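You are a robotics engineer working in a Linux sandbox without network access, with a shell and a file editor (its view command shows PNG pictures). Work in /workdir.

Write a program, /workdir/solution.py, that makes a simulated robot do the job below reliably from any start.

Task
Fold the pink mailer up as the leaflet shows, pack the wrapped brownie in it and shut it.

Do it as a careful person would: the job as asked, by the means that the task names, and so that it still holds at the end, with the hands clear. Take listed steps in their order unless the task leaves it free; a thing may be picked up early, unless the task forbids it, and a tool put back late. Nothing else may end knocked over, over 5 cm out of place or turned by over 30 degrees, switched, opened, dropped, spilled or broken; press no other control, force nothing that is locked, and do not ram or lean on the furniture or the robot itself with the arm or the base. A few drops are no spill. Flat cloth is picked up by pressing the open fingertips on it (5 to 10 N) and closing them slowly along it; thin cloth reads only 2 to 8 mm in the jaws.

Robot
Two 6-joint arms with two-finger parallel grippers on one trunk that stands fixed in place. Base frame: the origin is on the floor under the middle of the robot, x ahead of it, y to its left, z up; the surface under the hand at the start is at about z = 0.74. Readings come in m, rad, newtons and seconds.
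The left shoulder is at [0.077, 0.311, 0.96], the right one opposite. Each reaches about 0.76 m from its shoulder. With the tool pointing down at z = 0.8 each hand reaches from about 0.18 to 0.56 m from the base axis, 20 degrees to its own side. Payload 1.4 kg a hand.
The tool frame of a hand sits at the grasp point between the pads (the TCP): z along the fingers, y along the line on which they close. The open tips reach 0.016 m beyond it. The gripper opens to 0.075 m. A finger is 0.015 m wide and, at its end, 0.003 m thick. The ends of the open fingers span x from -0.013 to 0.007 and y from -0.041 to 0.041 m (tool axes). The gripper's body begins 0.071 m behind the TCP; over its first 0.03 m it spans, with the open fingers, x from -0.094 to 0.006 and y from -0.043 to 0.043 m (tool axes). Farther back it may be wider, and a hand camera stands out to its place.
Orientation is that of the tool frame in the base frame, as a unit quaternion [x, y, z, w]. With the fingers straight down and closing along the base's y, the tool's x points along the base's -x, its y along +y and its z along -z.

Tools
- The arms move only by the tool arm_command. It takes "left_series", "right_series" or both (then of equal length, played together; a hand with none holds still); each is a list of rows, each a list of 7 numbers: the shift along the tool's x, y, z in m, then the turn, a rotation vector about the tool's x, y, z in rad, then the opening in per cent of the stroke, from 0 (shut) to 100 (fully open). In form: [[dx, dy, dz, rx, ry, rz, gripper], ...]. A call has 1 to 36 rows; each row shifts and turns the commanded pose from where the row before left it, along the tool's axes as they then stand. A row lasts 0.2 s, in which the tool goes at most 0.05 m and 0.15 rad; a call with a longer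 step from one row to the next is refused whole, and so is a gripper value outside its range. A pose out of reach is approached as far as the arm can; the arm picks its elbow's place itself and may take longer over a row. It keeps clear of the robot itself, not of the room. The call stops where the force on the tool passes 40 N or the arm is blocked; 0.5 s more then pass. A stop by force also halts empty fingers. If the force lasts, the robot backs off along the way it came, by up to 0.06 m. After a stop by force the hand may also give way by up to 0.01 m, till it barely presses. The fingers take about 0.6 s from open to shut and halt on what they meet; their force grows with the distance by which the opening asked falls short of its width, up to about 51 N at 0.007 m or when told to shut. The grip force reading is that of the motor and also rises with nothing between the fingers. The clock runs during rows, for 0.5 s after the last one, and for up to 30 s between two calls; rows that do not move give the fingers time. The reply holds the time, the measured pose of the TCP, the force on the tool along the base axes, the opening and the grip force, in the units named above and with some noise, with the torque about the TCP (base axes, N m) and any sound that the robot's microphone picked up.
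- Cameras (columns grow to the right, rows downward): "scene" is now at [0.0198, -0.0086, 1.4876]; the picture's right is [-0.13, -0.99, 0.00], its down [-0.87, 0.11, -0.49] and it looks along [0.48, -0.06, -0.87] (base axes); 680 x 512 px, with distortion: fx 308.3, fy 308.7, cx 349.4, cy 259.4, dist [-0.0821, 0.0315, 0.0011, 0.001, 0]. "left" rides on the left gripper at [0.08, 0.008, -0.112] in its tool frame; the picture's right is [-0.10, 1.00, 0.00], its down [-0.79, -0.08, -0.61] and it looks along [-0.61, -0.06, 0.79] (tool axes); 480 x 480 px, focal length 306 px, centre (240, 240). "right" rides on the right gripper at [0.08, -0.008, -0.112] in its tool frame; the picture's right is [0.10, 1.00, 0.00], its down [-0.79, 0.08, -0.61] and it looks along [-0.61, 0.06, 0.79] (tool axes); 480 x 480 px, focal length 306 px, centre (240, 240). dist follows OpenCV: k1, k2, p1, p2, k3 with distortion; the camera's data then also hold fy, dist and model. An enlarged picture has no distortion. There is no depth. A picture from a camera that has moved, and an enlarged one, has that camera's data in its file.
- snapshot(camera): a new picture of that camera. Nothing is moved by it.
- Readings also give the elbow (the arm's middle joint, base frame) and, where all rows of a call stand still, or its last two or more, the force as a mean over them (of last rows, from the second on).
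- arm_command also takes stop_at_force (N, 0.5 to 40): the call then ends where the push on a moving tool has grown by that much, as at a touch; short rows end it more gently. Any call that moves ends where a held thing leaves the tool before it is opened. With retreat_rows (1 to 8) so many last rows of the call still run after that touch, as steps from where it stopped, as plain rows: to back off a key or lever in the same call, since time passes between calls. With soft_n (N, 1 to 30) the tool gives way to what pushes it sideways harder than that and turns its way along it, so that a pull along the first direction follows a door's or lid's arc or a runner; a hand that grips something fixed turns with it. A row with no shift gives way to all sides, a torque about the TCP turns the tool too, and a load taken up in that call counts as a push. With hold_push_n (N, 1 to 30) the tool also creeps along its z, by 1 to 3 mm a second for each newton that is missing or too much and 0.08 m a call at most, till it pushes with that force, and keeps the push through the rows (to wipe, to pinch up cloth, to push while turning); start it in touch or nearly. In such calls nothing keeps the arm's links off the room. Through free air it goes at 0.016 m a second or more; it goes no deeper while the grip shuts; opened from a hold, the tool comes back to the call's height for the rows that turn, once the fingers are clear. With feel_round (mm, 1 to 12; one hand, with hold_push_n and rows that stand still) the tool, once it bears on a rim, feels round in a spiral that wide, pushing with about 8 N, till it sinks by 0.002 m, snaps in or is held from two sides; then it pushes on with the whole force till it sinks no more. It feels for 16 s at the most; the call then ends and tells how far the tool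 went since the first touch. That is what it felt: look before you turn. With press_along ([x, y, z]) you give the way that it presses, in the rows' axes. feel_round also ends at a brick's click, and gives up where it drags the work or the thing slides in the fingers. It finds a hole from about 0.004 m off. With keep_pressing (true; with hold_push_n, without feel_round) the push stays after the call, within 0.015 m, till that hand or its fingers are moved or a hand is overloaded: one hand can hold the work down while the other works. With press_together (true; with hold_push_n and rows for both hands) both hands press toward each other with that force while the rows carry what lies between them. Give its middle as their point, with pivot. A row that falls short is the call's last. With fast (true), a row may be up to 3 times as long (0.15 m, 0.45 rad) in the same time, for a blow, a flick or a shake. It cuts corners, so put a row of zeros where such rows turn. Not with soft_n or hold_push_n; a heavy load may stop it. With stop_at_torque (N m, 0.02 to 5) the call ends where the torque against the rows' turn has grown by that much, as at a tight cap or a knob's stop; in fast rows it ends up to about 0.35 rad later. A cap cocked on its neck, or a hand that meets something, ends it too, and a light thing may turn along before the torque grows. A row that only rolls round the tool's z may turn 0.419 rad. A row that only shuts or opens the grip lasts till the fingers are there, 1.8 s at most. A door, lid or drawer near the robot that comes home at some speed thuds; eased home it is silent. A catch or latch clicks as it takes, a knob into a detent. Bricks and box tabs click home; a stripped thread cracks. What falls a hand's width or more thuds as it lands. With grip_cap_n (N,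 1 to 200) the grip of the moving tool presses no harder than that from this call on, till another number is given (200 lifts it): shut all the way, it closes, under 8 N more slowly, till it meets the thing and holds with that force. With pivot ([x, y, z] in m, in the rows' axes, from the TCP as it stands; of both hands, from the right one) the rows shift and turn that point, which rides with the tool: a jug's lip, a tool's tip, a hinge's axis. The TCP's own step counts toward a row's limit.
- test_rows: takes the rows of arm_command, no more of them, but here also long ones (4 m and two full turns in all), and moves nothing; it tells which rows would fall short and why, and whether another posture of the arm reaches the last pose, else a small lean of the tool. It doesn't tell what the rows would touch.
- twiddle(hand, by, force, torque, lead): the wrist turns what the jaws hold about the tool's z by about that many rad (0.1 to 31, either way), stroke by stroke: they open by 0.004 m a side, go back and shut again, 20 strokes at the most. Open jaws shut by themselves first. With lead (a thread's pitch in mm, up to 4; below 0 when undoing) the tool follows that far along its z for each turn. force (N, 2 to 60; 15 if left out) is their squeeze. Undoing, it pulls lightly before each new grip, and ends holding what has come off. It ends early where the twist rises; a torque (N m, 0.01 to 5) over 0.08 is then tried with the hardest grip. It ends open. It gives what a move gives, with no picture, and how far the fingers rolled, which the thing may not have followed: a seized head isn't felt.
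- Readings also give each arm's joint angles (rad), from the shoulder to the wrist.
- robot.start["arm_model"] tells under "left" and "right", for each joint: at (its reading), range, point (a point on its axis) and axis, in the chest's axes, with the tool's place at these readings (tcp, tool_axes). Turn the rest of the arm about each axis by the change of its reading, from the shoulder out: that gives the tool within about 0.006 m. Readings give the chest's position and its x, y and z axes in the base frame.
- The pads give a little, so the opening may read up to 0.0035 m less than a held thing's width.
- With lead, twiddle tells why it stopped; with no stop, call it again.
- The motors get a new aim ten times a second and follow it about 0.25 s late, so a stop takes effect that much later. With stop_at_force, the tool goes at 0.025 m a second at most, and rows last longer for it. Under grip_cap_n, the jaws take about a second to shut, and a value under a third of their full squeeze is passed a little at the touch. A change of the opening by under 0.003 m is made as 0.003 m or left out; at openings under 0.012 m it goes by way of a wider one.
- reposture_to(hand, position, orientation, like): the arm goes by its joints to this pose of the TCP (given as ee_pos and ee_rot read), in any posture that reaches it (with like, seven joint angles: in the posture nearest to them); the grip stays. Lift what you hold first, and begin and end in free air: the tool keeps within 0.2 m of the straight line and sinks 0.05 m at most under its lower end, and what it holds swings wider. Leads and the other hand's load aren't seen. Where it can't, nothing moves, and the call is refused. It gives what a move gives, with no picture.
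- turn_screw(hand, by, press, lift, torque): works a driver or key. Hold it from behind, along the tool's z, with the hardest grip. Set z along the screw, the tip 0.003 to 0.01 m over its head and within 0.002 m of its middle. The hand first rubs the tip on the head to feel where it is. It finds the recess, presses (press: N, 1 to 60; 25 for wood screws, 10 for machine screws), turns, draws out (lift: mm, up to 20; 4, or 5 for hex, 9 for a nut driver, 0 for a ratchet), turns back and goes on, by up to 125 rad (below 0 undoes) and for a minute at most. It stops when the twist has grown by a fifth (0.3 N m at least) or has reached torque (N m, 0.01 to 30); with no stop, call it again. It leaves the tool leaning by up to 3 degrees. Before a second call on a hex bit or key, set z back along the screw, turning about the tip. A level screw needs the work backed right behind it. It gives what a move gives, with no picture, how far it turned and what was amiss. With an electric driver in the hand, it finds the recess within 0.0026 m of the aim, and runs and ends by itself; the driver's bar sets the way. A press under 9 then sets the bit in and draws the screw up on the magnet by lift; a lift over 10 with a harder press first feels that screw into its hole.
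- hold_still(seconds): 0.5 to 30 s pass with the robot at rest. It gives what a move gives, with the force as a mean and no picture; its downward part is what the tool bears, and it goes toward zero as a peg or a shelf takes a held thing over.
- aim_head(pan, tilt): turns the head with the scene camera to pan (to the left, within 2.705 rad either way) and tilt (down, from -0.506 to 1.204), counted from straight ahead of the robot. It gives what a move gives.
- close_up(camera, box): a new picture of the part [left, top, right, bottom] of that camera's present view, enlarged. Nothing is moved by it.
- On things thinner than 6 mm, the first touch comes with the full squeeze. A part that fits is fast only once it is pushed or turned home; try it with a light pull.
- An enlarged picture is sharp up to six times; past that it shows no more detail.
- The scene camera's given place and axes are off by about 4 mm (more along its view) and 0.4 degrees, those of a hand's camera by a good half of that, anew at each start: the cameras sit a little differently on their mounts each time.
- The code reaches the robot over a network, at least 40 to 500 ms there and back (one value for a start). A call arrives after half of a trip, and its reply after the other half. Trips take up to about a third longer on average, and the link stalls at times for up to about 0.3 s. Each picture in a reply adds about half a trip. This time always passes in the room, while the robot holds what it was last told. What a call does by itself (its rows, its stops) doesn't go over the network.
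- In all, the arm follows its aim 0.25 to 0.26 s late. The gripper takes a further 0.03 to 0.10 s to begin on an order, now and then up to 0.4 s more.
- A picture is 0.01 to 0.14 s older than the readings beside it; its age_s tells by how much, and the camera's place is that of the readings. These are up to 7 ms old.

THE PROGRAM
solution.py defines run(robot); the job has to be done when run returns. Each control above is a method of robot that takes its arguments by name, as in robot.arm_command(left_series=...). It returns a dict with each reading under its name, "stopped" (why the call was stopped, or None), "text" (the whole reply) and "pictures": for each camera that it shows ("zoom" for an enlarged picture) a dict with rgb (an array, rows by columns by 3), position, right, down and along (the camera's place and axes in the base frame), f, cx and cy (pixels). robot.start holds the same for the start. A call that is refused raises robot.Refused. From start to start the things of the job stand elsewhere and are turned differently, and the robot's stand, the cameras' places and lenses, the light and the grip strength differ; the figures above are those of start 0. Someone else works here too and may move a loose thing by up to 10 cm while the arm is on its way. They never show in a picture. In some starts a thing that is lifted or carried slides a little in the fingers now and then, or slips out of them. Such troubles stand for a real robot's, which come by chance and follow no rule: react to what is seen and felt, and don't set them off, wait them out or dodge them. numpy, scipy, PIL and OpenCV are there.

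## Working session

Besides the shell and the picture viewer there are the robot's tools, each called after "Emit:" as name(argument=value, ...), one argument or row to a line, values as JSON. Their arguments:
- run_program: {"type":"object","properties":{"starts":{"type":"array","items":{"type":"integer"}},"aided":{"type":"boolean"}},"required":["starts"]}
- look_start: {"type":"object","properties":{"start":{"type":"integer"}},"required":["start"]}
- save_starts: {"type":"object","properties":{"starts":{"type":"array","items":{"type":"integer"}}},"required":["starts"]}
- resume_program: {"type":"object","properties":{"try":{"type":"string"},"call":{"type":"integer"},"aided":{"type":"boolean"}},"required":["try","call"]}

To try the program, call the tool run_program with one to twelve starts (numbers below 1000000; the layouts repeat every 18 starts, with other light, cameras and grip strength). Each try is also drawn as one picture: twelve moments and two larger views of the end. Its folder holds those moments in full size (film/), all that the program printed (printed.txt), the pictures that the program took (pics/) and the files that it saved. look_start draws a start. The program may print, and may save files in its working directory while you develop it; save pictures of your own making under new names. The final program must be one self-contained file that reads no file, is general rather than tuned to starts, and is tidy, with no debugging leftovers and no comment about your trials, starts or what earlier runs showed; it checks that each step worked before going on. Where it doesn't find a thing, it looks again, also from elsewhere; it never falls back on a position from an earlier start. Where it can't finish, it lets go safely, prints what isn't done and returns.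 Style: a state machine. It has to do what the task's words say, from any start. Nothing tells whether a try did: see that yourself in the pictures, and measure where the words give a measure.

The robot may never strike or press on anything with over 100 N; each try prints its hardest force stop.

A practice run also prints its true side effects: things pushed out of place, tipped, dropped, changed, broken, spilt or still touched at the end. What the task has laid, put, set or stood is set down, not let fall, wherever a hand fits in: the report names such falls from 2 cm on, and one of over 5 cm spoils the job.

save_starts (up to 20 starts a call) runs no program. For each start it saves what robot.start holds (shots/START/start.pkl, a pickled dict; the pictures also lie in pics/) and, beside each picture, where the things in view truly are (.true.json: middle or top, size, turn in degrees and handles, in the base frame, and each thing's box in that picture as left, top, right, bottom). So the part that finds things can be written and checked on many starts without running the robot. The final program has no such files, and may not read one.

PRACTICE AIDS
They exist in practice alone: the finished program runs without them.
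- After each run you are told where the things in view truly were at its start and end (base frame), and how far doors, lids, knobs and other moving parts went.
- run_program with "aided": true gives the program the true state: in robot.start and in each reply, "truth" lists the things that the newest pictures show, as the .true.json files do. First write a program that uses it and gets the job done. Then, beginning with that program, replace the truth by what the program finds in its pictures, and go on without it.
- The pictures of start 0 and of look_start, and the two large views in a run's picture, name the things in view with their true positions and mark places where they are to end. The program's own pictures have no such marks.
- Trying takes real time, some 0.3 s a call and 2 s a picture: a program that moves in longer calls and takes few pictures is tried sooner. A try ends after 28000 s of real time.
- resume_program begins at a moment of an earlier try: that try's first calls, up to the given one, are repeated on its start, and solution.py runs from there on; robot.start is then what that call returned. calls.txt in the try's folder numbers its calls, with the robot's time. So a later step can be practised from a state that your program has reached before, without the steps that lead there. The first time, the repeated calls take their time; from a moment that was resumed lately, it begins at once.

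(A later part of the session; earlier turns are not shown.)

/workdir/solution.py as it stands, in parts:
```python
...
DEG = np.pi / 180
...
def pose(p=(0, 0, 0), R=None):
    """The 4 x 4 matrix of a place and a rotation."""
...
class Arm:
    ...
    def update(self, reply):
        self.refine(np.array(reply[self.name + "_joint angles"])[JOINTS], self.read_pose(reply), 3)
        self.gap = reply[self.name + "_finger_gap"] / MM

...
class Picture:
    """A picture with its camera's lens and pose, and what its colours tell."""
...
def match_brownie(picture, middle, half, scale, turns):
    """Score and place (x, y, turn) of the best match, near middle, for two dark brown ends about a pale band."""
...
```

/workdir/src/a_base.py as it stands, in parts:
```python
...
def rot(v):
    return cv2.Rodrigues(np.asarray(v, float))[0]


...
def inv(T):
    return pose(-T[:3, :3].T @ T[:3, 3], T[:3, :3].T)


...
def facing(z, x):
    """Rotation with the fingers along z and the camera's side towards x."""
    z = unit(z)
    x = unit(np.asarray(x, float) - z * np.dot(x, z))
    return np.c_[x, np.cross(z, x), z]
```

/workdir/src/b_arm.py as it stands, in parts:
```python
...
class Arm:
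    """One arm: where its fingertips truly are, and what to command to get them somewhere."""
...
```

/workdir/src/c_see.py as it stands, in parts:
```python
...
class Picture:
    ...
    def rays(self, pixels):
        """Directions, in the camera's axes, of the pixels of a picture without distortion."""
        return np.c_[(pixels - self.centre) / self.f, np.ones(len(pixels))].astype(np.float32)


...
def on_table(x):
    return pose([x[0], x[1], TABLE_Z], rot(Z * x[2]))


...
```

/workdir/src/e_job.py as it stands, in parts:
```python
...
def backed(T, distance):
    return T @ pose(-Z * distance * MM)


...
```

Emit:
run_program(
  starts=[121,109,110,111,112],
  aided=false,
)

```text
start 121: the program ran to its end; ended at 1072 s after 381 calls; force stops 0; side effects: none; picture: runs/112_start121/film.png
truly, at the start (base frame, m): pink mailer middle [0.307, 0.13, 0.741], turned -82.0 degrees; wrapped brownie middle [0.398, -0.175, 0.754], turned 126.0 degrees; pink mailer inside top [0.311, 0.13, 0.743], turned -82.0 degrees; pink mailer left outer wall middle [0.29, 0.246, 0.741], turned to -0.0 degrees (shut 90.0, open 0.0); pink mailer left back ear middle [0.374, 0.251, 0.741], turned to 0.0 degrees (shut 90.0, open 0.0); pink mailer right inner wall middle [0.333, -0.05, 0.741], turned to 0.0 degrees (shut 90.0, open 0.0); pink mailer right wall top middle [0.328, -0.019, 0.741], turned to 0.0 degrees (shut 90.0, open 0.0); pink mailer left wall top middle [0.285, 0.278, 0.741], turned to 0.0 degrees (shut 90.0, open 0.0); pink mailer right front ear middle [0.239, 0.009, 0.741], turned to -0.0 degrees (shut 90.0, open 0.0); pink mailer right outer wall middle [0.324, 0.013, 0.741], turned to -0.0 degrees (shut 90.0, open 0.0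); pink mailer left inner wall middle [0.281, 0.31, 0.741], turned to 0.0 degrees (shut 90.0, open 0.0); pink mailer back wall middle [0.392, 0.142, 0.741], turned to -0.0 degrees (shut 90.0, open 0.0); pink mailer left front ear middle [0.208, 0.226, 0.741], turned to -0.0 degrees (shut 90.0, open 0.0); pink mailer left lid wing middle [0.461, 0.251, 0.741], turned to 0.0 degrees (shut 90.0, open 0.0); pink mailer front wall middle [0.222, 0.118, 0.741], turned to 0.0 degrees (shut 90.0, open 0.0); pink mailer right back ear middle [0.406, 0.033, 0.741], turned to 0.0 degrees (shut 90.0, open 0.0)
truly, at the end (base frame, m): pink mailer middle [0.401, -0.008, 0.741], turned -87.0 degrees; wrapped brownie middle [0.414, -0.007, 0.757], turned 87.0 degrees; pink mailer inside top [0.405, -0.008, 0.743], turned -87.0 degrees; pink mailer right wall top middle [0.405, -0.093, 0.8], turned to 86.4 degrees (shut 90.0, open 0.0); pink mailer right front ear middle [0.373, -0.095, 0.769], turned to 89.5 degrees (shut 90.0, open 0.0); pink mailer right outer wall middle [0.405, -0.096, 0.771], turned to 89.5 degrees (shut 90.0, open 0.0); pink mailer left wall top middle [0.396, 0.077, 0.8], turned to 88.5 degrees (shut 90.0, open 0.0); pink mailer right inner wall middle [0.405, -0.089, 0.771], turned to 92.8 degrees (shut 90.0, open 0.0); pink mailer left front ear middle [0.364, 0.075, 0.769], turned to 89.5 degrees (shut 90.0, open 0.0); pink mailer right lid wing middle [0.405, -0.08, 0.776], turned to 103.2 degrees (shut 90.0, open 0.0); pink mailer left outer wall middle [0.396, 0.08, 0.771], turned to 89.5 degrees (shut 90.0, open 0.0); pink mailer left inner wall middle [0.397, 0.073, 0.771], turned to 90.8 degrees (shut 90.0, open 0.0); pink mailer right back ear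 middle [0.436, -0.091, 0.769], turned to 89.5 degrees (shut 90.0, open 0.0); pink mailer left lid wing middle [0.398, 0.064, 0.776], turned to 103.2 degrees (shut 90.0, open 0.0); pink mailer left back ear middle [0.427, 0.079, 0.769], turned to 89.5 degrees (shut 90.0, open 0.0); pink mailer front wall middle [0.344, -0.011, 0.77], turned to 89.3 degrees (shut 90.0, open 0.0)
truly, parts that move: pink mailer left outer wall turns from 90 (shut) to 0 (open) degrees: -0 at the start, -0.1 to 90.4 on the way, 89.5 at the end; pink mailer left back ear turns from 90 (shut) to 0 (open) degrees: 0 at the start, -45.8 to 168.4 on the way, 89.5 at the end; pink mailer right inner wall turns from 90 (shut) to 0 (open) degrees: 0 at the start, 0 to 108.6 on the way, 92.8 at the end; pink mailer right wall top turns from 90 (shut) to 0 (open) degrees: 0 at the start, 0 to 98.7 on the way, 86.4 at the end; pink mailer left wall top turns from 90 (shut) to 0 (open) degrees: 0 at the start, 0 to 99.1 on the way, 88.5 at the end; pink mailer right front ear turns from 90 (shut) to 0 (open) degrees: -0 at the start, -0 to 172 on the way, 89.5 at the end; pink mailer right outer wall turns from 90 (shut) to 0 (open) degrees: -0 at the start, -0.1 to 90.5 on the way, 89.5 at the end; pink mailer left inner wall turns from 90 (shut) to 0 (open) degrees: 0 at the start, -0.1 to 108.1 on the way, 90.8 at the end
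The brownie is packed and the mailer is shut.

start 109: the program ran to its end; ended at 990 s after 383 calls; force stops 0; side effects: none; picture: runs/112_start109/film.png
truly, at the start (base frame, m): pink mailer middle [0.492, 0.169, 0.741], turned -133.0 degrees; wrapped brownie middle [0.389, -0.106, 0.754], turned 154.0 degrees; pink mailer inside top [0.494, 0.166, 0.743], turned -133.0 degrees; pink mailer front wall middle [0.43, 0.228, 0.741], turned to 0.0 degrees (shut 90.0, open 0.0); pink mailer left front ear middle [0.506, 0.307, 0.741], turned to -0.0 degrees (shut 90.0, open 0.0); pink mailer right front ear middle [0.355, 0.147, 0.741], turned to -0.0 degrees (shut 90.0, open 0.0); pink mailer left outer wall middle [0.572, 0.255, 0.741], turned to -0.0 degrees (shut 90.0, open 0.0); pink mailer right outer wall middle [0.411, 0.084, 0.741], turned to -0.0 degrees (shut 90.0, open 0.0); pink mailer left wall top middle [0.595, 0.278, 0.741], turned to 0.0 degrees (shut 90.0, open 0.0); pink mailer right wall top middle [0.389, 0.06, 0.741], turned to 0.0 degrees (shut 90.0, open 0.0); pink mailer left inner wall middle [0.616, 0.301, 0.741], turned to 0.0 degrees (shut 90.0, open 0.0); pink mailer right inner wall middle [0.367, 0.037, 0.741], turned to 0.0 degrees (shut 90.0, open 0.0); pink mailer back wall middle [0.554, 0.11, 0.741], turned to -0.0 degrees (shut 90.0, open 0.0); pink mailer left back ear middle [0.628, 0.191, 0.741], turned to 0.0 degrees (shut 90.0, open 0.0); pink mailer right back ear middle [0.477, 0.032, 0.741], turned to 0.0 degrees (shut 90.0, open 0.0); pink mailer lid middle [0.615, 0.053, 0.741], turned to -0.0 degrees (shut 90.0, open 0.0)
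truly, at the end (base frame, m): pink mailer middle [0.397, -0.011, 0.741], turned -86.0 degrees; wrapped brownie middle [0.412, -0.008, 0.757], turned 90.0 degrees; pink mailer inside top [0.401, -0.01, 0.743], turned -86.0 degrees; pink mailer right wall top middle [0.403, -0.096, 0.8], turned to 86.4 degrees (shut 90.0, open 0.0); pink mailer right front ear middle [0.372, -0.098, 0.769], turned to 89.5 degrees (shut 90.0, open 0.0); pink mailer left wall top middle [0.391, 0.074, 0.8], turned to 85.5 degrees (shut 90.0, open 0.0); pink mailer right outer wall middle [0.404, -0.099, 0.771], turned to 89.5 degrees (shut 90.0, open 0.0); pink mailer left front ear middle [0.359, 0.072, 0.769], turned to 89.5 degrees (shut 90.0, open 0.0); pink mailer right inner wall middle [0.403, -0.092, 0.771], turned to 92.9 degrees (shut 90.0, open 0.0); pink mailer left outer wall middle [0.391, 0.078, 0.771], turned to 89.5 degrees (shut 90.0, open 0.0); pink mailer right lid wing middle [0.403, -0.083, 0.776], turned to 103.1 degrees (shut 90.0, open 0.0); pink mailer left inner wall middle [0.391, 0.07, 0.772], turned to 93.7 degrees (shut 90.0, open 0.0); pink mailer left lid wing middle [0.393, 0.061, 0.776], turned to 103.3 degrees (shut 90.0, open 0.0); pink mailer front wall middle [0.341, -0.015, 0.77], turned to 89.3 degrees (shut 90.0, open 0.0); pink mailer tuck flap middle [0.344, -0.015, 0.769], turned to 88.1 degrees (shut 90.0, open 0.0); pink mailer lid middle [0.398, -0.011, 0.797], turned to 91.5 degrees (shut 90.0, open 0.0)
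truly, parts that move: pink mailer front wall turns from 90 (shut) to 0 (open) degrees: 0 at the start, -0.1 to 90.1 on the way, 89.3 at the end; pink mailer left front ear turns from 90 (shut) to 0 (open) degrees: -0 at the start, -0.1 to 172 on the way, 89.5 at the end; pink mailer right front ear turns from 90 (shut) to 0 (open) degrees: -0 at the start, -0 to 172 on the way, 89.5 at the end; pink mailer left outer wall turns from 90 (shut) to 0 (open) degrees: -0 at the start, -0.1 to 90.5 on the way, 89.5 at the end; pink mailer right outer wall turns from 90 (shut) to 0 (open) degrees: -0 at the start, -0.1 to 90.5 on the way, 89.5 at the end; pink mailer left wall top turns from 90 (shut) to 0 (open) degrees: 0 at the start, 0 to 99.4 on the way, 85.5 at the end; pink mailer right wall top turns from 90 (shut) to 0 (open) degrees: 0 at the start, 0 to 99.3 on the way, 86.4 at the end; pink mailer left inner wall turns from 90 (shut) to 0 (open) degrees: 0 at the start, -0.1 to 108.4 on the way, 93.7 at the end
The brownie is packed and the mailer is shut.

start 110: the program ran to its end; ended at 1098 s after 427 calls; force stops 0; side effects: none; picture: runs/112_start110/film.png
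truly, at the start (base frame, m): pink mailer middle [0.346, -0.044, 0.741], turned -30.0 degrees; wrapped brownie middle [0.451, -0.24, 0.754], turned 140.0 degrees; pink mailer inside top [0.348, -0.04, 0.743], turned -30.0 degrees; pink mailer left back ear middle [0.293, 0.084, 0.741], turned to 0.0 degrees (shut 90.0, open 0.0); pink mailer left lid wing middle [0.347, 0.153, 0.741], turned to 0.0 degrees (shut 90.0, open 0.0); pink mailer back wall middle [0.389, 0.03, 0.741], turned to -0.0 degrees (shut 90.0, open 0.0); pink mailer lid middle [0.431, 0.103, 0.741], turned to -0.0 degrees (shut 90.0, open 0.0); pink mailer left outer wall middle [0.244, 0.015, 0.741], turned to -0.0 degrees (shut 90.0, open 0.0); pink mailer left wall top middle [0.216, 0.032, 0.741], turned to -0.0 degrees (shut 90.0, open 0.0); pink mailer left inner wall middle [0.189, 0.048, 0.741], turned to 0.0 degrees (shut 90.0, open 0.0); pink mailer tuck flap middle [0.471, 0.172, 0.741], turned to -0.0 degrees (shut 90.0, open 0.0); pink mailer right lid wing middle [0.516, 0.054, 0.741], turned to 0.0 degrees (shut 90.0, open 0.0); pink mailer right back ear middle [0.483, -0.026, 0.741], turned to 0.0 degrees (shut 90.0, open 0.0); pink mailer left front ear middle [0.208, -0.061, 0.741], turned to -0.0 degrees (shut 90.0, open 0.0); pink mailer front wall middle [0.303, -0.117, 0.741], turned to 0.0 degrees (shut 90.0, open 0.0); pink mailer right outer wall middle [0.447, -0.103, 0.741], turned to -0.0 degrees (shut 90.0, open 0.0)
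truly, at the end (base frame, m): pink mailer middle [0.406, -0.009, 0.741], turned -87.0 degrees; wrapped brownie middle [0.417, -0.008, 0.757], turned 89.0 degrees; pink mailer inside top [0.41, -0.009, 0.743], turned -87.0 degrees; pink mailer right wall top middle [0.411, -0.094, 0.8], turned to 82.9 degrees (shut 90.0, open 0.0); pink mailer left wall top middle [0.4, 0.076, 0.8], turned to 80.2 degrees (shut 90.0, open 0.0); pink mailer right front ear middle [0.379, -0.096, 0.769], turned to 89.5 degrees (shut 90.0, open 0.0); pink mailer left front ear middle [0.369, 0.074, 0.769], turned to 89.5 degrees (shut 90.0, open 0.0); pink mailer right outer wall middle [0.411, -0.097, 0.771], turned to 89.6 degrees (shut 90.0, open 0.0); pink mailer left outer wall middle [0.4, 0.079, 0.771], turned to 89.6 degrees (shut 90.0, open 0.0); pink mailer right inner wall middle [0.41, -0.09, 0.772], turned to 96.3 degrees (shut 90.0, open 0.0); pink mailer left inner wall middle [0.401, 0.072, 0.772], turned to 99.0 degrees (shut 90.0, open 0.0); pink mailer right lid wing middle [0.41, -0.081, 0.776], turned to 103.2 degrees (shut 90.0, open 0.0); pink mailer left lid wing middle [0.402, 0.063, 0.776], turned to 103.2 degrees (shut 90.0, open 0.0); pink mailer left back ear middle [0.432, 0.078, 0.769], turned to 89.5 degrees (shut 90.0, open 0.0); pink mailer right back ear middle [0.442, -0.092, 0.769], turned to 89.5 degrees (shut 90.0, open 0.0); pink mailer front wall middle [0.349, -0.012, 0.77], turned to 89.3 degrees (shut 90.0, open 0.0)
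truly, parts that move: pink mailer left back ear turns from 90 (shut) to 0 (open) degrees: 0 at the start, -46.6 to 165.9 on the way, 89.5 at the end; pink mailer left lid wing turns from 90 (shut) to 0 (open) degrees: 0 at the start, -9.5 to 172 on the way, 103.2 at the end; pink mailer back wall turns from 90 (shut) to 0 (open) degrees: -0 at the start, -0.1 to 154 on the way, 90.9 at the end; pink mailer lid turns from 90 (shut) to 0 (open) degrees: -0 at the start, -5.7 to 91.5 on the way, 91.5 at the end; pink mailer left outer wall turns from 90 (shut) to 0 (open) degrees: -0 at the start, -0.2 to 90.5 on the way, 89.6 at the end; pink mailer left wall top turns from 90 (shut) to 0 (open) degrees: -0 at the start, -0 to 99.3 on the way, 80.2 at the end; pink mailer left inner wall turns from 90 (shut) to 0 (open) degrees: 0 at the start, -0.1 to 108.8 on the way, 99 at the end; pink mailer tuck flap turns from 90 (shut) to 0 (open) degrees: -0 at the start, -1.5 to 115.9 on the way, 88 at the end
clear_brownie: the right hand's camera did not agree with the scene
The brownie is packed and the mailer is shut.

start 111: the program ran to its end; ended at 1040 s after 382 calls; force stops 0; side effects: none; picture: runs/112_start111/film.png
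truly, at the start (base frame, m): pink mailer middle [0.302, 0.141, 0.741], turned -56.0 degrees; wrapped brownie middle [0.418, -0.154, 0.754], turned -139.0 degrees; pink mailer inside top [0.306, 0.143, 0.743], turned -56.0 degrees; pink mailer right front ear middle [0.295, 0.002, 0.741], turned to -0.0 degrees (shut 90.0, open 0.0); pink mailer back wall middle [0.373, 0.189, 0.741], turned to -0.0 degrees (shut 90.0, open 0.0); pink mailer left back ear middle [0.31, 0.279, 0.741], turned to 0.0 degrees (shut 90.0, open 0.0); pink mailer left outer wall middle [0.236, 0.238, 0.741], turned to -0.0 degrees (shut 90.0, open 0.0); pink mailer left lid wing middle [0.388, 0.318, 0.741], turned to 0.0 degrees (shut 90.0, open 0.0); pink mailer lid middle [0.442, 0.236, 0.741], turned to -0.0 degrees (shut 90.0, open 0.0); pink mailer left wall top middle [0.218, 0.264, 0.741], turned to 0.0 degrees (shut 90.0, open 0.0); pink mailer right outer wall middle [0.369, 0.044, 0.741], turned to -0.0 degrees (shut 90.0, open 0.0); pink mailer right wall top middle [0.387, 0.017, 0.741], turned to 0.0 degrees (shut 90.0, open 0.0); pink mailer front wall middle [0.232, 0.093, 0.741], turned to 0.0 degrees (shut 90.0, open 0.0); pink mailer right inner wall middle [0.405, -0.009, 0.741], turned to 0.0 degrees (shut 90.0, open 0.0); pink mailer left inner wall middle [0.2, 0.291, 0.741], turned to 0.0 degrees (shut 90.0, open 0.0); pink mailer left front ear middle [0.171, 0.184, 0.741], turned to -0.0 degrees (shut 90.0, open 0.0)
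truly, at the end (base frame, m): pink mailer middle [0.411, -0.009, 0.741], turned -83.0 degrees; wrapped brownie middle [0.424, -0.008, 0.757], turned -86.0 degrees; pink mailer inside top [0.415, -0.009, 0.743], turned -83.0 degrees; pink mailer right front ear middle [0.389, -0.098, 0.77], turned to 89.5 degrees (shut 90.0, open 0.0); pink mailer right wall top middle [0.421, -0.094, 0.8], turned to 85.0 degrees (shut 90.0, open 0.0); pink mailer left wall top middle [0.401, 0.075, 0.8], turned to 83.1 degrees (shut 90.0, open 0.0); pink mailer right outer wall middle [0.422, -0.097, 0.771], turned to 89.5 degrees (shut 90.0, open 0.0); pink mailer left front ear middle [0.369, 0.071, 0.77], turned to 89.5 degrees (shut 90.0, open 0.0); pink mailer right inner wall middle [0.421, -0.09, 0.772], turned to 94.2 degrees (shut 90.0, open 0.0); pink mailer left outer wall middle [0.4, 0.079, 0.771], turned to 89.6 degrees (shut 90.0, open 0.0); pink mailer right lid wing middle [0.42, -0.081, 0.776], turned to 103.2 degrees (shut 90.0, open 0.0); pink mailer left inner wall middle [0.401, 0.072, 0.772], turned to 96.1 degrees (shut 90.0, open 0.0); pink mailer left lid wing middle [0.402, 0.062, 0.776], turned to 103.3 degrees (shut 90.0, open 0.0); pink mailer left back ear middle [0.431, 0.079, 0.769], turned to 89.5 degrees (shut 90.0, open 0.0); pink mailer right back ear middle [0.452, -0.09, 0.769], turned to 89.5 degrees (shut 90.0, open 0.0); pink mailer front wall middle [0.354, -0.016, 0.77], turned to 89.2 degrees (shut 90.0, open 0.0)
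truly, parts that move: pink mailer right front ear turns from 90 (shut) to 0 (open) degrees: -0 at the start, -0 to 172 on the way, 89.5 at the end; pink mailer back wall turns from 90 (shut) to 0 (open) degrees: -0 at the start, -0.1 to 153.5 on the way, 91.2 at the end; pink mailer left back ear turns from 90 (shut) to 0 (open) degrees: 0 at the start, -44.9 to 165.6 on the way, 89.5 at the end; pink mailer left outer wall turns from 90 (shut) to 0 (open) degrees: -0 at the start, -0.1 to 90.5 on the way, 89.6 at the end; pink mailer left lid wing turns from 90 (shut) to 0 (open) degrees: 0 at the start, -11.6 to 172 on the way, 103.3 at the end; pink mailer lid turns from 90 (shut) to 0 (open) degrees: -0 at the start, -8.8 to 91.2 on the way, 91.2 at the end; pink mailer left wall top turns from 90 (shut) to 0 (open) degrees: 0 at the start, 0 to 99.4 on the way, 83.1 at the end; pink mailer right outer wall turns from 90 (shut) to 0 (open) degrees: -0 at the start, -0.1 to 90.4 on the way, 89.5 at the end
The brownie is packed and the mailer is shut.

start 112: the program ran to its end; ended at 1443 s after 508 calls; force stops 0; side effects: none; picture: runs/112_start112/film.png
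truly, at the start (base frame, m): pink mailer middle [0.286, 0.053, 0.741], turned -108.0 degrees; wrapped brownie middle [0.37, -0.178, 0.754], turned 26.0 degrees; pink mailer inside top [0.29, 0.052, 0.743], turned -108.0 degrees; pink mailer left outer wall middle [0.322, 0.165, 0.741], turned to -0.0 degrees (shut 90.0, open 0.0); pink mailer left back ear middle [0.4, 0.132, 0.741], turned to 0.0 degrees (shut 90.0, open 0.0); pink mailer back wall middle [0.367, 0.027, 0.741], turned to -0.0 degrees (shut 90.0, open 0.0); pink mailer left wall top middle [0.332, 0.196, 0.741], turned to 0.0 degrees (shut 90.0, open 0.0); pink mailer left front ear middle [0.24, 0.184, 0.741], turned to -0.0 degrees (shut 90.0, open 0.0); pink mailer front wall middle [0.205, 0.08, 0.741], turned to 0.0 degrees (shut 90.0, open 0.0); pink mailer left inner wall middle [0.342, 0.226, 0.741], turned to 0.0 degrees (shut 90.0, open 0.0); pink mailer left lid wing middle [0.478, 0.094, 0.741], turned to 0.0 degrees (shut 90.0, open 0.0); pink mailer lid middle [0.447, 0.001, 0.741], turned to -0.0 degrees (shut 90.0, open 0.0); pink mailer right outer wall middle [0.249, -0.058, 0.741], turned to -0.0 degrees (shut 90.0, open 0.0); pink mailer right back ear middle [0.332, -0.077, 0.741], turned to 0.0 degrees (shut 90.0, open 0.0); pink mailer right inner wall middle [0.229, -0.119, 0.741], turned to 0.0 degrees (shut 90.0, open 0.0); pink mailer right wall top middle [0.239, -0.089, 0.741], turned to 0.0 degrees (shut 90.0, open 0.0)
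truly, at the end (base frame, m): pink mailer middle [0.398, -0.001, 0.741], turned -91.0 degrees; wrapped brownie middle [0.522, -0.212, 0.754], turned 90.0 degrees; pink mailer inside top [0.402, -0.002, 0.743], turned -91.0 degrees; pink mailer right lid wing middle [0.455, -0.101, 0.855], turned to 1.0 degrees (shut 90.0, open 0.0); pink mailer right wall top middle [0.396, -0.087, 0.8], turned to 85.2 degrees (shut 90.0, open 0.0); pink mailer left lid wing middle [0.459, 0.096, 0.855], turned to -0.9 degrees (shut 90.0, open 0.0); pink mailer left wall top middle [0.399, 0.084, 0.8], turned to 84.6 degrees (shut 90.0, open 0.0); pink mailer right front ear middle [0.364, -0.086, 0.77], turned to 89.5 degrees (shut 90.0, open 0.0); pink mailer left front ear middle [0.367, 0.084, 0.77], turned to 89.5 degrees (shut 90.0, open 0.0); pink mailer right outer wall middle [0.396, -0.09, 0.771], turned to 89.5 degrees (shut 90.0, open 0.0); pink mailer left outer wall middle [0.399, 0.087, 0.771], turned to 89.5 degrees (shut 90.0, open 0.0); pink mailer right inner wall middle [0.396, -0.083, 0.772], turned to 94.1 degrees (shut 90.0, open 0.0); pink mailer left inner wall middle [0.399, 0.08, 0.772], turned to 94.7 degrees (shut 90.0, open 0.0); pink mailer right back ear middle [0.428, -0.087, 0.77], turned to 89.5 degrees (shut 90.0, open 0.0); pink mailer left back ear middle [0.431, 0.083, 0.77], turned to 89.5 degrees (shut 90.0, open 0.0); pink mailer tuck flap middle [0.46, -0.002, 0.935], turned to -0.7 degrees (shut 90.0, open 0.0)
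truly, parts that move: pink mailer left outer wall turns from 90 (shut) to 0 (open) degrees: -0 at the start, -0.1 to 90.5 on the way, 89.5 at the end; pink mailer left back ear turns from 90 (shut) to 0 (open) degrees: 0 at the start, -45.6 to 164.2 on the way, 89.5 at the end; pink mailer back wall turns from 90 (shut) to 0 (open) degrees: -0 at the start, -0.1 to 153.7 on the way, 89.1 at the end; pink mailer left wall top turns from 90 (shut) to 0 (open) degrees: 0 at the start, 0 to 99.3 on the way, 84.6 at the end; pink mailer left front ear turns from 90 (shut) to 0 (open) degrees: -0 at the start, -0 to 171.7 on the way, 89.5 at the end; pink mailer front wall turns from 90 (shut) to 0 (open) degrees: 0 at the start, 0 to 89.2 on the way, 89.2 at the end; pink mailer left inner wall turns from 90 (shut) to 0 (open) degrees: 0 at the start, -0.1 to 108.8 on the way, 94.7 at the end; pink mailer left lid wing turns from 90 (shut) to 0 (open) degrees: 0 at the start, -12.6 to 25 on the way, -0.9 at the end
lift_lid: the lid did not come up
pack: the brownie is not where it was
pack: the brownie is not where it was
pack: the brownie is not where it was
pack: the brownie is not where it was
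pack: the brownie is not where it was
pack: the brownie is not where it was
pack: the brownie is not where it was
pack: the brownie is not where it was
pack: the brownie is not where it was
Not done: pack the brownie, shut the mailer.
```

```bash
cd /workdir && ls runs/112_start112/pics | tail -42 | tr '\n' ' '; sed -n '/^def match_brownie/,/^class Table/p' src/d_mailer.py; sed -n '/^class Eyes/,$p' src/d_mailer.py; cat src/c_see.py
```

```text
507_zoom.json 507_zoom.png 508_zoom.json 508_zoom.png 509_zoom.json 509_zoom.png 510_zoom.json 510_zoom.png 512_scene.json 512_scene.png 513_zoom.json 513_zoom.png 518_right.json 518_right.png 525_zoom.json 525_zoom.png 526_zoom.json 526_zoom.png 527_zoom.json 527_zoom.png 528_zoom.json 528_zoom.png 530_scene.json 530_scene.png 531_zoom.json 531_zoom.png 536_right.json 536_right.png 543_zoom.json 543_zoom.png 544_zoom.json 544_zoom.png 545_zoom.json 545_zoom.png 546_zoom.json 546_zoom.png 548_scene.json 548_scene.png 549_zoom.json 549_zoom.png 552_right.json 552_right.png def match_brownie(picture, middle, half, scale, turns):
    """Score and place (x, y, turn) of the best match, near middle, for two dark brown ends about a pale band."""
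    length, width, height = BROWNIE
    plan = Plan(picture, middle, half, scale, TABLE_Z + height)
    image, best = plan.show(np.clip(picture.level, -0.7, 0.6) - 0.3 * picture.brown), (-1, None)
    for turn in turns:
        place = on_table([*middle[:2], turn])
        body = plan.paint([block(place, *BROWNIE)])
        top, band = (plan.paint([block(place @ pose(Z * height), n, width, 0)]) for n in (length, BAND))
        mask = cv2.dilate(body, np.ones((2 * int(0.008 / scale) + 1,) * 2)) - body * (1 - top)
        value, shift = plan.match(image, 1.5 * band - top, mask)
        if value > best[0]:
            best = value, np.r_[middle[:2] + shift, turn]
    return best


class Table:
class Eyes:
    """The scene camera, and what it has shown of the mailer, the brownie and the table."""

    def __init__(self, robot):
        self.robot = robot
        self.fix = np.eye(4)                          # from the camera's given pose to its true one
        self.mailer = Mailer((0.4, 0, 0))
        self.pan = self.view = self.zoom = self.brownie = self.table = None

    def picture(self, reply, name):
        picture = Picture(reply["pictures"][name])
        picture.pose = self.fix @ picture.pose
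        return picture

    def face(self, pan=0.0):
        """Take a plain picture with the head turned so."""
        if pan != self.pan:
            self.robot.aim_head(pan=pan, tilt=1.12)
        self.pan, self.view = pan, self.picture(self.robot.snapshot(camera="scene"), "scene")

    def close_up(self, points, margin):
        """An enlarged picture of these points, with so many of the plain picture's pixels around them."""
        at, size = self.view.project(points), np.array(self.view.card.shape[::-1])
        half = size * min(0.5, ((np.ptp(at, axis=0) / 2 + margin) / size).max())
        middle = np.clip((at.min(0) + at.max(0)) / 2, half, size - half)
        return self.picture(self.robot.close_up(camera="scene", box=np.r_[middle - half, middle + half].tolist()), "zoom")

    def fit_mailer(self, guess, unknown):
        """The mailer as an enlarged picture shows it, starting from this guess."""
        self.zoom, fits = self.close_up(guess.corners, 14), []
        if self.table:
            self.zoom.free *= 1 - self.table.other_pink(self.zoom)
        for reach in ((6,), (24, 16, 10)):
            fits.append(Mailer(guess.x, guess.angles))
            fits[-1].fit(self.zoom, unknown, reach)
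            if fits[-1].met > 0.72:
                break
        return max(fits, key=lambda fit: fit.met)

    def find_mailer(self):
        """Look for the flat blank all over the table; tells whether it was found."""
        self.mailer.search(self.view, np.arange(-180, 180, 4) * DEG)
        self.mailer = self.fit_mailer(self.mailer, [])
        return self.mailer.met > 0.5

    def measure(self, *guesses):
        """See where the mailer is, and how the creases of the best of these guesses stand; returns how far it has moved."""
        before, guesses = self.mailer, guesses or [{}]
        fits = [self.fit_mailer(Mailer(before.x, {**before.angles, **guess}), list(guess)) for guess in guesses]
        for turns in (np.arange(-40, 41, 4), np.arange(44, 320, 6)):
            if any(fit.met > 0.5 and fit.wrong < 0.25 for fit in fits):
                break
            self.face()
            for guess in guesses:
                moved = Mailer(before.x, {**before.angles, **guess})
                moved.search(self.view, before.x[2] + turns * DEG)
                fits.append(self.fit_mailer(moved, list(guess)))
        found = max(fits, key=lambda fit: fit.met - fit.wrong)
        require(found.met > 0.4, "the mailer cannot be made out")
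        distance = np.linalg.norm((found.x - before.x) * [1, 1, 0.1])
        if distance > 0.012 and guesses[0]:           # creases are read well only from a good first guess of its place
            found = max(found, self.fit_mailer(found, list(guesses[0])), key=lambda fit: fit.met - fit.wrong)
        self.mailer = found
        return distance

    def brownie_near(self, x, half=0.1):
        """Look closely for the brownie near x; tells whether it is there."""
        picture = self.close_up(block(on_table(x), *[2 * half] * 2, 0), 0)
        _, x = match_brownie(picture, x, half, 0.002, np.arange(0, 180, 6) * DEG)
        score, x = match_brownie(picture, x, 0.09, 0.001, x[2] + np.arange(-4.5, 5, 1.5) * DEG)
        if score > 0.6:
            self.brownie = x
        return score > 0.6

    def find_brownie(self):
        """Look for it all over the table; tells whether it was found."""
        for _ in range(4):
            _, x = match_brownie(self.view, np.array([0.45, -0.05]), 0.5, 0.004, np.arange(0, 180, 10) * DEG)
            if self.brownie_near(x):
                return True
            cv2.circle(self.view.level, np.int32(self.view.project(np.r_[x[:2], TABLE_Z])).tolist(), 25, 0, -1)
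        return False

    def true_up(self):
        """Correct the camera's distance and tilt by the flat blank, whose size is known."""
        true = self.mailer.locate_camera(self.zoom, 0.005, 0.005, (5, 3, 3))
        if true is not None:
            self.fix = true @ inv(self.zoom.pose) @ self.fix

    def map_table(self):
        self.face()
        self.table = Table(self.view, outlines(self.mailer.frame, self.mailer.angles) + [block(on_table(self.brownie), *BROWNIE)])
# ---------------------------------------------------------------- pictures

TABLE_Z = 0.74
# The part of a hand camera's picture that its own open gripper hides.
GRIPPER = [(0, 290), (145, 175), (175, 175), (170, 325), (298, 335), (298, 175), (335, 175), (480, 300), (480, 480), (0, 480)]


class Picture:
    """A picture with its camera's lens and pose, and what its colours tell."""

    def __init__(self, data, gripper=False):
        self.rgb = np.ascontiguousarray(data["rgb"])
        axes = Rotation.from_matrix(np.c_[data["right"], data["down"], data["along"]]).as_matrix()
        self.pose = pose(data["position"], axes)
        self.f = np.array([data["f"], data.get("fy", data["f"])])
        self.centre = np.array([data["cx"], data["cy"]]) - 0.5
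        self.dist = np.array(data["dist"]) if "dist" in data else None

        log = np.log(cv2.GaussianBlur(self.rgb.astype(np.float32), (0, 0), 0.8) + 12)
        level, red, blue = log.mean(2), log[..., 0] - log[..., 1], log[..., 2] - log[..., 1]
        grey = (red < 0.14) & (level >= np.percentile(level, 85) - 0.5)
        if grey.sum() > 500:
            red, blue = red - np.median(red[grey]), blue - np.median(blue[grey])
        self.level = level - np.median(level[grey] if grey.sum() > 500 else level)
        self.card = np.clip(red / 0.27, 0, 1) * np.clip((blue + 0.1) / 0.06, 0, 1)
        self.brown = np.clip(red / 0.2, 0, 1) * np.clip((-blue - 0.03) / 0.08, 0, 1)
        self.rosy = np.exp(level) * (np.exp(red) - 1) * np.clip((blue + 0.16) / 0.06, 0, 1)
        dark = ((self.level < -0.42) & (self.card < 0.5)).astype(np.uint8)
        self.free = 1 - cv2.dilate(cv2.erode(dark, np.ones((7, 7))), np.ones((13, 13)))   # not hidden by an arm
        if gripper:
            self.free = cv2.fillPoly(np.ones_like(dark), [np.array(GRIPPER)], 0)
            self.level *= self.free

    def pixels(self, d):
        """Where points given in the camera's axes fall."""
        xy = d[..., :2] / np.maximum(d[..., 2:], 1e-3)
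        if self.dist is not None:
            k1, k2, p1, p2, k3 = self.dist
            x, y = xy[..., 0], xy[..., 1]
            r = np.minimum(x * x + y * y, 3)
            g = 1 + r * (k1 + r * (k2 + r * k3))
            xy = np.stack([x * g + 2 * p1 * x * y + p2 * (r + 2 * x * x),
                           y * g + p1 * (r + 2 * y * y) + 2 * p2 * x * y], -1)
        return xy * self.f + self.centre

    def project(self, points):
        return self.pixels(apply(inv(self.pose), points))

    def rays(self, pixels):
        """Directions, in the camera's axes, of the pixels of a picture without distortion."""
        return np.c_[(pixels - self.centre) / self.f, np.ones(len(pixels))].astype(np.float32)


class Plan:
    """A square of a level plane as a picture shows it from above: columns along x, rows along y."""

    def __init__(self, picture, middle, half, scale, z=TABLE_Z):
        self.eye, self.scale, self.z = picture.pose[:3, 3], scale, z
        self.corner = np.asarray(middle, float)[:2] - half
        self.size = 2 * int(half / scale) + 1
        gx, gy = np.meshgrid(*(self.corner[:, None] + scale * np.arange(self.size)))
        self.source = picture.project(np.stack([gx, gy, np.full(gx.shape, z)], -1)).astype(np.float32)

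    def show(self, image):
        return cv2.remap(image, self.source, None, cv2.INTER_LINEAR)

    def cells(self, points):
        """Where the camera sees these points on the plane."""
        d = points - self.eye
        return (self.eye[:2] + d[..., :2] * (self.z - self.eye[2]) / d[..., 2:] - self.corner) / self.scale

    def paint(self, shapes):
        """Mask of what these convex shapes, given by their corners in the room, cover."""
        image = np.zeros((self.size, self.size), np.float32)
        for corners in shapes:
            cv2.fillConvexPoly(image, cv2.convexHull(np.int32(self.cells(corners) * 16)), 1, shift=4)
        return image

    def match(self, image, pattern, mask):
        """The best correlation of the image with the pattern within the mask, and the shift that gives it."""
        x, y, w, h = cv2.boundingRect(np.uint8(mask))
        weight, pattern = mask[y:y + h, x:x + w] / mask.sum(), pattern[y:y + h, x:x + w]
        pattern = pattern - (pattern * weight).sum()
        pairs = (image, weight), (image ** 2, weight), (image, pattern * weight)
        mean, square, cross = (cv2.matchTemplate(a, b, cv2.TM_CCORR) for a, b in pairs)
        _, value, _, at = cv2.minMaxLoc(cross / np.sqrt((square - mean ** 2 + 0.02) * (pattern ** 2 * weight).sum()))
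        return value, (np.array(at) - (x, y)) * self.scale


def on_table(x):
    return pose([x[0], x[1], TABLE_Z], rot(Z * x[2]))


def finger_end(picture, near):
    """Pixel of the end of the dark finger that points up near the given pixel, or None."""
    x0, y0 = int(near[0]) - 22, int(near[1]) - 28
    level = picture.rgb[y0:y0 + 64, x0:x0 + 44].max(2).astype(np.float32)
    dark = np.percentile(level[-12:], 10)
    _, labels, stats, _ = cv2.connectedComponentsWithStats((level < dark + 30).astype(np.uint8))
    k = 1 + np.argmax(stats[1:, 4] * (stats[1:, 1] + stats[1:, 3] == len(level)))
    top = stats[k, 1]
    col = int(np.nonzero(labels[top] == k)[0].mean())
    if not (5 <= top < 56 and 8 <= col <= 35):
        return None
    patch = level[top - 4:top + 5, col - 7:col + 8]
    behind = np.median(patch[:2])
    if patch[:2].std() > 8 or behind < dark + 70:
        return None
    cover = np.clip((behind - patch) / (behind - dark), 0, 1)
    cover[cover < 0.12] = 0
    middle = (cover[4:7] * np.arange(15)).sum() / cover[4:7].sum()
    return np.array([x0 + col - 7 + middle, y0 + top + 4.5 - cover[:, 5:10].sum(0).max()])
```

```bash
cd /workdir && python3 - <<'E'
import cv2,glob,numpy as np
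fs=sorted(glob.glob('runs/112_start112/pics/*_right.png'));print([f[-13:-10] for f in fs])
a=[cv2.imread(f) for f in (fs[-10],fs[-2])]+[cv2.resize(cv2.imread('runs/112_start112/pics/549_zoom.png'),(637,480))]
cv2.imwrite('view/a.png',np.hstack(a))
E
```

```text
['000', '013', '016', '019', '022', '025', '034', '096', '098', '101', '103', '106', '108', '111', '113', '116', '172', '413', '431', '449', '467', '482', '500', '518', '536', '552']
```

View /workdir/view/a.png

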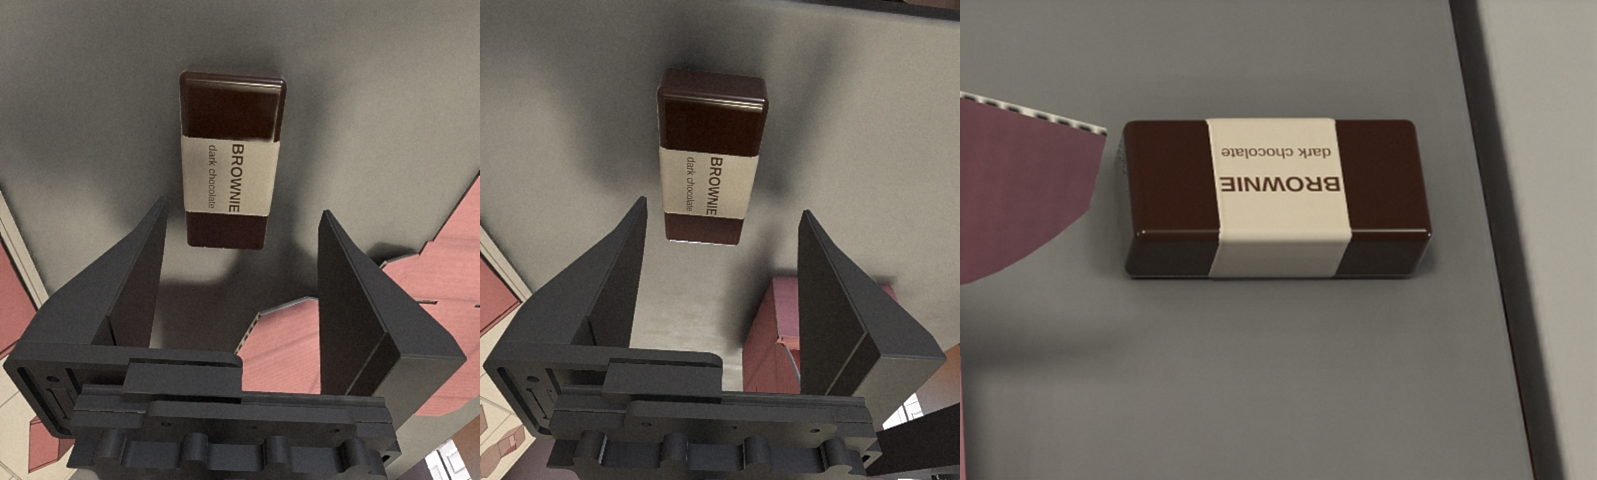

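```bash
cd /workdir && grep -h HOVER runs/09[4-9]_*/log.txt runs/1[01]*/log.txt | tr -s ' ' | cut -c6-60 | tr '\n' ';' | cut -c1-2500; echo; cat > dev/hov.py <<'E'
import sys,glob,json,cv2,numpy as np
G={'__name__':'sol'};exec(compile(''.join(open(f).read() for f in sorted(glob.glob('/workdir/src/[a-f]_*.py'))),'solution.py','exec'),G);globals().update({k:v for k,v in G.items() if k[0]!='_'})
def load(f,**k):
    d=json.load(open(f[:-3]+'json'));d['rgb']=cv2.imread(f)[...,::-1];return Picture(d,**k)
if __name__=='__main__':
  for n in '034 172 413 431 449 536'.split():
    p=load('runs/112_start112/pics/%s_right.png'%n,gripper=True);mid=np.array([.522,-.212,np.pi/2]) if n>'1' else np.array([.37,-.178,26*DEG])
    s,x=match_brownie(p,mid,.12,.002,mid[2]+np.arange(-24,25,4)*DEG);print(n,round(s,2),((x-mid)*[1e3,1e3,1/DEG]).round(),p.pose[:3,3].round(3))
E
python3 dev/hov.py
```

```text
 0.7457699179649353 [ 0. -2. 0.]; 0.7127677798271179 [0. 2. 0.]; 0.5332507491111755 [-6. -2. 0.]; 0.6931372880935669 [ 8. -6. 0.]; 0.7113655209541321 [-2. -4. 0.]; 0.7058070302009583 [ 4. -2. 0.]; 0.6739462614059448 [ 0. -4. 0.]; 0.7706175446510315 [ 4. -2. 0.]; 0.6739058494567871 [ 0. -2. 0.]; 0.7686697840690613 [6. 0. 0.]; 0.5358655452728271 [ 2. 0. -4.]; 0.7384548783302307 [ 4. -2. 0.]; 0.7471262812614441 [ 4. -2. 0.]; 0.7339287400245667 [ 2. -2. 0.]; 0.7226539254188538 [ 4. -4. 0.]; 0.6680428385734558 [0. 0. 0.]; 0.6702575087547302 [ 6. -4. 0.]; 0.7662234306335449 [ 2. -4. 0.]; 0.6987609267234802 [2. 0. 0.]; 0.5541945695877075 [4. 0. 0.]; 0.6755632758140564 [ 2. -4. 0.]; 0.6072071194648743 [-6. -6. -8.]; 0.736414909362793 [ 2. -2. 0.]; 0.5991743803024292 [ 2. -4. 0.]; 0.6511955857276917 [2. 0. 4.]; 0.724485456943512 [ 2. -2. 0.]; 0.715154767036438 [2. 2. 0.]; 0.6132786870002747 [ 0. -2.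 0.]; 0.7102767825126648 [0. 2. 0.]; 0.6743109822273254 [ 2. -4. 0.]; 0.7419304847717285 [ 6. -2. 0.]; 0.6294037103652954 [2. 0. 0.]; 0.6748128533363342 [2. 2. 0.]; 0.8081554174423218 [ 2. -4. 0.]; 0.6993304491043091 [ 6. -4. 0.]; 0.8200181126594543 [4. 4. 0.]; 0.6967208981513977 [4. 2. 0.]; 0.7405818104743958 [ 4. -2. -4.]; 0.7319540977478027 [ 4. -2. 0.];

034 0.65 [-2. -4.  0.] [ 0.302 -0.219  0.931]
172 0.72 [16. 14.  0.] [ 0.548 -0.277  0.928]
413 0.65 [-6.  0.  0.] [ 0.523 -0.326  0.906]
431 0.65 [-6.  0.  0.] [ 0.521 -0.326  0.904]
449 0.64 [-6. -2.  0.] [ 0.522 -0.327  0.904]
536 0.65 [-6.  0.  0.] [ 0.523 -0.325  0.904]
```

```bash
cd /workdir && cat > /tmp/h2.py <<'E'
exec(open('dev/hov.py').read().split("if __name__")[0])
import pickle
st=pickle.load(open('shots/4/start.pkl','rb'));A=Arm('right',st)
for n,tilt in(('034',0),('172',0),('413',12),('431',12),('536',12)):
    p=load('runs/112_start112/pics/%s_right.png'%n,gripper=True);mid=np.array([.522,-.212,np.pi/2]);lying=on_table(mid)
    g=lying@pose([-0.004, 0, 0.011], facing(-Z, -X) @ rot(-Y * tilt * DEG));p.pose=backed(g,42)@inv(A.tip_from_camera)
    s,x=match_brownie(p,mid,.12,.002,mid[2]+np.arange(-24,25,4)*DEG);print(n,round(s,2),((x-mid)*[1e3,1e3,1/DEG]).round(),p.pose[:3,3].round(3))
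for n in('549','531'):
    p=load('runs/112_start112/pics/%s_zoom.png'%n);mid=np.array([.522,-.212,0.])
    _, x = match_brownie(p, mid, .1, 0.002, np.arange(0, 180, 6) * DEG)
    print(match_brownie(p, x, 0.09, 0.001, x[2] + np.arange(-4.5, 5, 1.5) * DEG))
E
python3 /tmp/h2.py; grep -n "" runs/112_start112/calls.txt | sed -n 368,400p | tr '\n' ';'
```

```text
034 0.64 [ 0. -2.  0.] [ 0.53  -0.296  0.922]
172 0.71 [ 6. -6.  4.] [ 0.53  -0.296  0.922]
413 0.65 [10. -4.  0.] [ 0.53  -0.329  0.901]
431 0.65 [10. -4.  0.] [ 0.53  -0.329  0.901]
536 0.65 [10. -4.  0.] [ 0.53  -0.329  0.901]
(0.8784950971603394, array([ 0.509     , -0.207     ,  1.57079633]))
(0.8786267638206482, array([ 0.509     , -0.207     ,  1.57079633]))
368:368 1088.3 s arm_command;369:369 1089.6 s arm_command;370:370 1091.2 s arm_command;371:371 1093.6 s arm_command;372:372 1099.3 s arm_command;373:373 1099.7 s close_up;374:374 1103.2 s close_up;375:375 1106.9 s close_up;376:376 1110.5 s close_up;377:377 1115.2 s arm_command;378:378 1115.6 s snapshot;379:379 1116.4 s close_up;380:380 1122.7 s arm_command;381:381 1123.1 s snapshot;382:382 1124.8 s arm_command;383:383 1126.1 s arm_command;384:384 1127.8 s arm_command;385:385 1129.4 s arm_command;386:386 1131.6 s arm_command;387:387 1137.2 s arm_command;388:388 1137.6 s close_up;389:389 1143.4 s close_up;390:390 1147.1 s close_up;391:391 1151.0 s close_up;392:392 1155.7 s arm_command;393:393 1156.1 s snapshot;394:394 1156.9 s close_up;395:395 1163.1 s arm_command;396:396 1164.6 s arm_command;397:397 1166.2 s arm_command;398:398 1167.7 s arm_command;399:399 1168.0 s snapshot;400:400 1169.8 s arm_command;
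```

```bash
cd /workdir; cat > /tmp/h3.py <<'E'
exec(open('dev/hov.py').read().split("if __name__")[0])
import os
from multiprocessing import Pool
def one(r):
    o=[]
    for f in sorted(glob.glob(r+'/pics/*_zoom.png')):
        d=json.load(open(f[:-3]+'json'))
        prev=f[:-12]+'%03d_scene.png'%(int(f[-12:-9])-1)
        if d['f']<1500:continue
        p=load(f);ray=p.pose[:3,:3]@p.rays(np.array([[340.,256]]))[0];c=p.pose[:3,3]+ray*(0.74-p.pose[2,3])/ray[2];mid=np.r_[c[:2],0]
        _, x = match_brownie(p, mid, .1, 0.002, np.arange(0, 180, 6) * DEG)
        s,x=match_brownie(p, x, 0.09, 0.001, x[2] + np.arange(-4.5, 5, 1.5) * DEG)
        o.append('%s%.2f'%('*' if abs(x[1])<.04 and .37<x[0]<.44 else '',s))
    return os.path.basename(r)+' '+' '.join(o[:8])
rs=[r for r in sorted(glob.glob('runs/09[5-9]_*')+glob.glob('runs/10[0-4]_*')+glob.glob('runs/112_*')) if os.path.isdir(r+'/pics')]
cv2.setNumThreads(1)
with Pool(4) as P:print('\n'.join(P.map(one,rs)))
E
OMP_NUM_THREADS=1 python3 /tmp/h3.py; nproc
```

```text
095_start0 0.20 *0.33 *0.33 0.28 0.35 0.35 0.34 0.34
096_start0 0.20 *0.33 *0.33 *0.49 *0.44 0.41 0.43 *0.38
097_start25 0.86 0.86 0.86 0.88 0.87 *0.81 *0.56 *0.57
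097_start27 0.84 0.84 0.83 0.87 0.84 *0.78 *0.52 *0.52
097_start28 0.85 0.85 0.85 0.83 0.82 0.80 *0.81 0.38
097_start29 0.83 0.83 0.83 0.81 0.80 *0.81 *0.43 *0.44
098_start27 *0.51 *0.46 *0.46 0.37 0.37 0.37
099_start19 0.85 0.84 0.84 0.88 0.88 *0.81 *0.65 *0.49
099_start24 0.83 0.83 0.83 0.83 0.83 *0.81 *0.69 *0.49
099_start30 0.87 0.87 0.87 0.88 0.87 *0.81 *0.79 *0.63
099_start33 0.89 0.89 0.89 0.88 0.85 *0.79 *0.51 *0.40
099_start35 0.86 0.86 0.86 0.86 0.83 *0.81 *0.66 *0.46
100_start21 0.85 0.85 0.85 0.87 0.86 *0.80 *0.78 *0.60
100_start22 0.85 0.85 0.85 0.88 0.87 *0.81 *0.75 *0.51
100_start23 0.86 0.86 0.86 0.87 0.87 *0.81 *0.62 *0.55
100_start26 0.88 0.88 0.88 0.84 0.84 *0.80 *0.76 *0.60
100_start36 0.85 0.85 0.85 0.88 0.87 *0.81 *0.57 *0.51
100_start38 0.84 0.84 0.84 0.86 0.86 0.86 *0.81 *0.74
103_start27 *0.40 *0.40 0.37 0.49 0.37 0.37
104_start103 0.83 0.83 0.84 0.87 0.87 0.87 0.87 0.87
104_start104 0.84 0.84 0.84 0.84 0.83 *0.81 *0.56 *0.57
104_start106 0.87 0.87 0.86 0.88 0.88 *0.80 *0.74 *0.55
104_start108 0.86 0.85 0.85 0.87 0.88 *0.81 *0.59 *0.41
112_start109 0.84 0.84 0.85 0.87 0.87 *0.80 *0.66 *0.41
112_start110 0.84 0.84 0.85 0.84 0.88 0.87 *0.81 *0.75
112_start111 0.85 0.85 0.85 0.86 0.86 *0.80 *0.77 *0.63
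112_start112 0.85 0.85 0.85 0.88 0.88 0.88 0.88 0.88
112_start121 0.85 0.85 0.85 0.88 0.88 *0.80 *0.78 *0.57
2
```

```bash
cd /workdir && ls runs/112_start112/pics | grep png | sed -n 1,62p | tr '\n' ' '; echo; ls runs/112_start110/pics | grep png | sed -n 1,26p | tr '\n' ' '; echo;  ls runs/104_start106/pics | grep png | sed -n 1,26p | tr '\n' ' '
```

```text
000_left.png 000_right.png 000_scene.png 003_scene.png 004_zoom.png 005_zoom.png 006_scene.png 007_zoom.png 008_scene.png 009_scene.png 010_zoom.png 013_right.png 016_right.png 019_right.png 022_right.png 025_right.png 028_zoom.png 029_scene.png 030_zoom.png 034_right.png 052_zoom.png 053_zoom.png 060_zoom.png 067_zoom.png 069_zoom.png 072_left.png 074_left.png 077_left.png 079_left.png 082_left.png 084_left.png 087_left.png 089_left.png 092_left.png 096_right.png 098_right.png 101_right.png 103_right.png 106_right.png 108_right.png 111_right.png 113_right.png 116_right.png 119_zoom.png 123_zoom.png 134_zoom.png 139_zoom.png 151_zoom.png 162_zoom.png 163_zoom.png 164_zoom.png 166_scene.png 167_zoom.png 172_right.png 187_zoom.png 188_zoom.png 194_zoom.png 205_zoom.png 210_zoom.png 220_zoom.png 225_zoom.png 231_zoom.png 
000_left.png 000_right.png 000_scene.png 003_scene.png 004_zoom.png 005_zoom.png 006_scene.png 007_zoom.png 008_scene.png 009_scene.png 010_zoom.png 012_right.png 015_right.png 018_right.png 021_right.png 024_right.png 027_zoom.png 031_zoom.png 032_zoom.png 034_zoom.png 036_scene.png 037_zoom.png 040_right.png 042_right.png 045_right.png 048_right.png 
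000_left.png 000_right.png 000_scene.png 003_scene.png 004_zoom.png 005_zoom.png 006_scene.png 007_zoom.png 008_scene.png 009_scene.png 010_zoom.png 013_right.png 015_right.png 018_right.png 021_right.png 024_zoom.png 033_zoom.png 034_zoom.png 035_zoom.png 037_scene.png 038_zoom.png 043_right.png 061_zoom.png 062_zoom.png 069_zoom.png 075_zoom.png 
```

```bash
cd /workdir && python3 - <<'E'
import cv2,numpy as np
L=lambda f:cv2.resize(cv2.imread('runs/'+f+'.png'),(453,341))
a=np.hstack([L('112_start110/pics/'+n) for n in('005_zoom','027_zoom','031_zoom')])
b=np.hstack([L('104_start106/pics/'+n) for n in('005_zoom','024_zoom','033_zoom')])
c=np.hstack([L('112_start112/pics/'+n) for n in('139_zoom','151_zoom','205_zoom')])
cv2.imwrite('view/a.png',np.vstack([a,b,c]))
E
```

```text
(no output)
```

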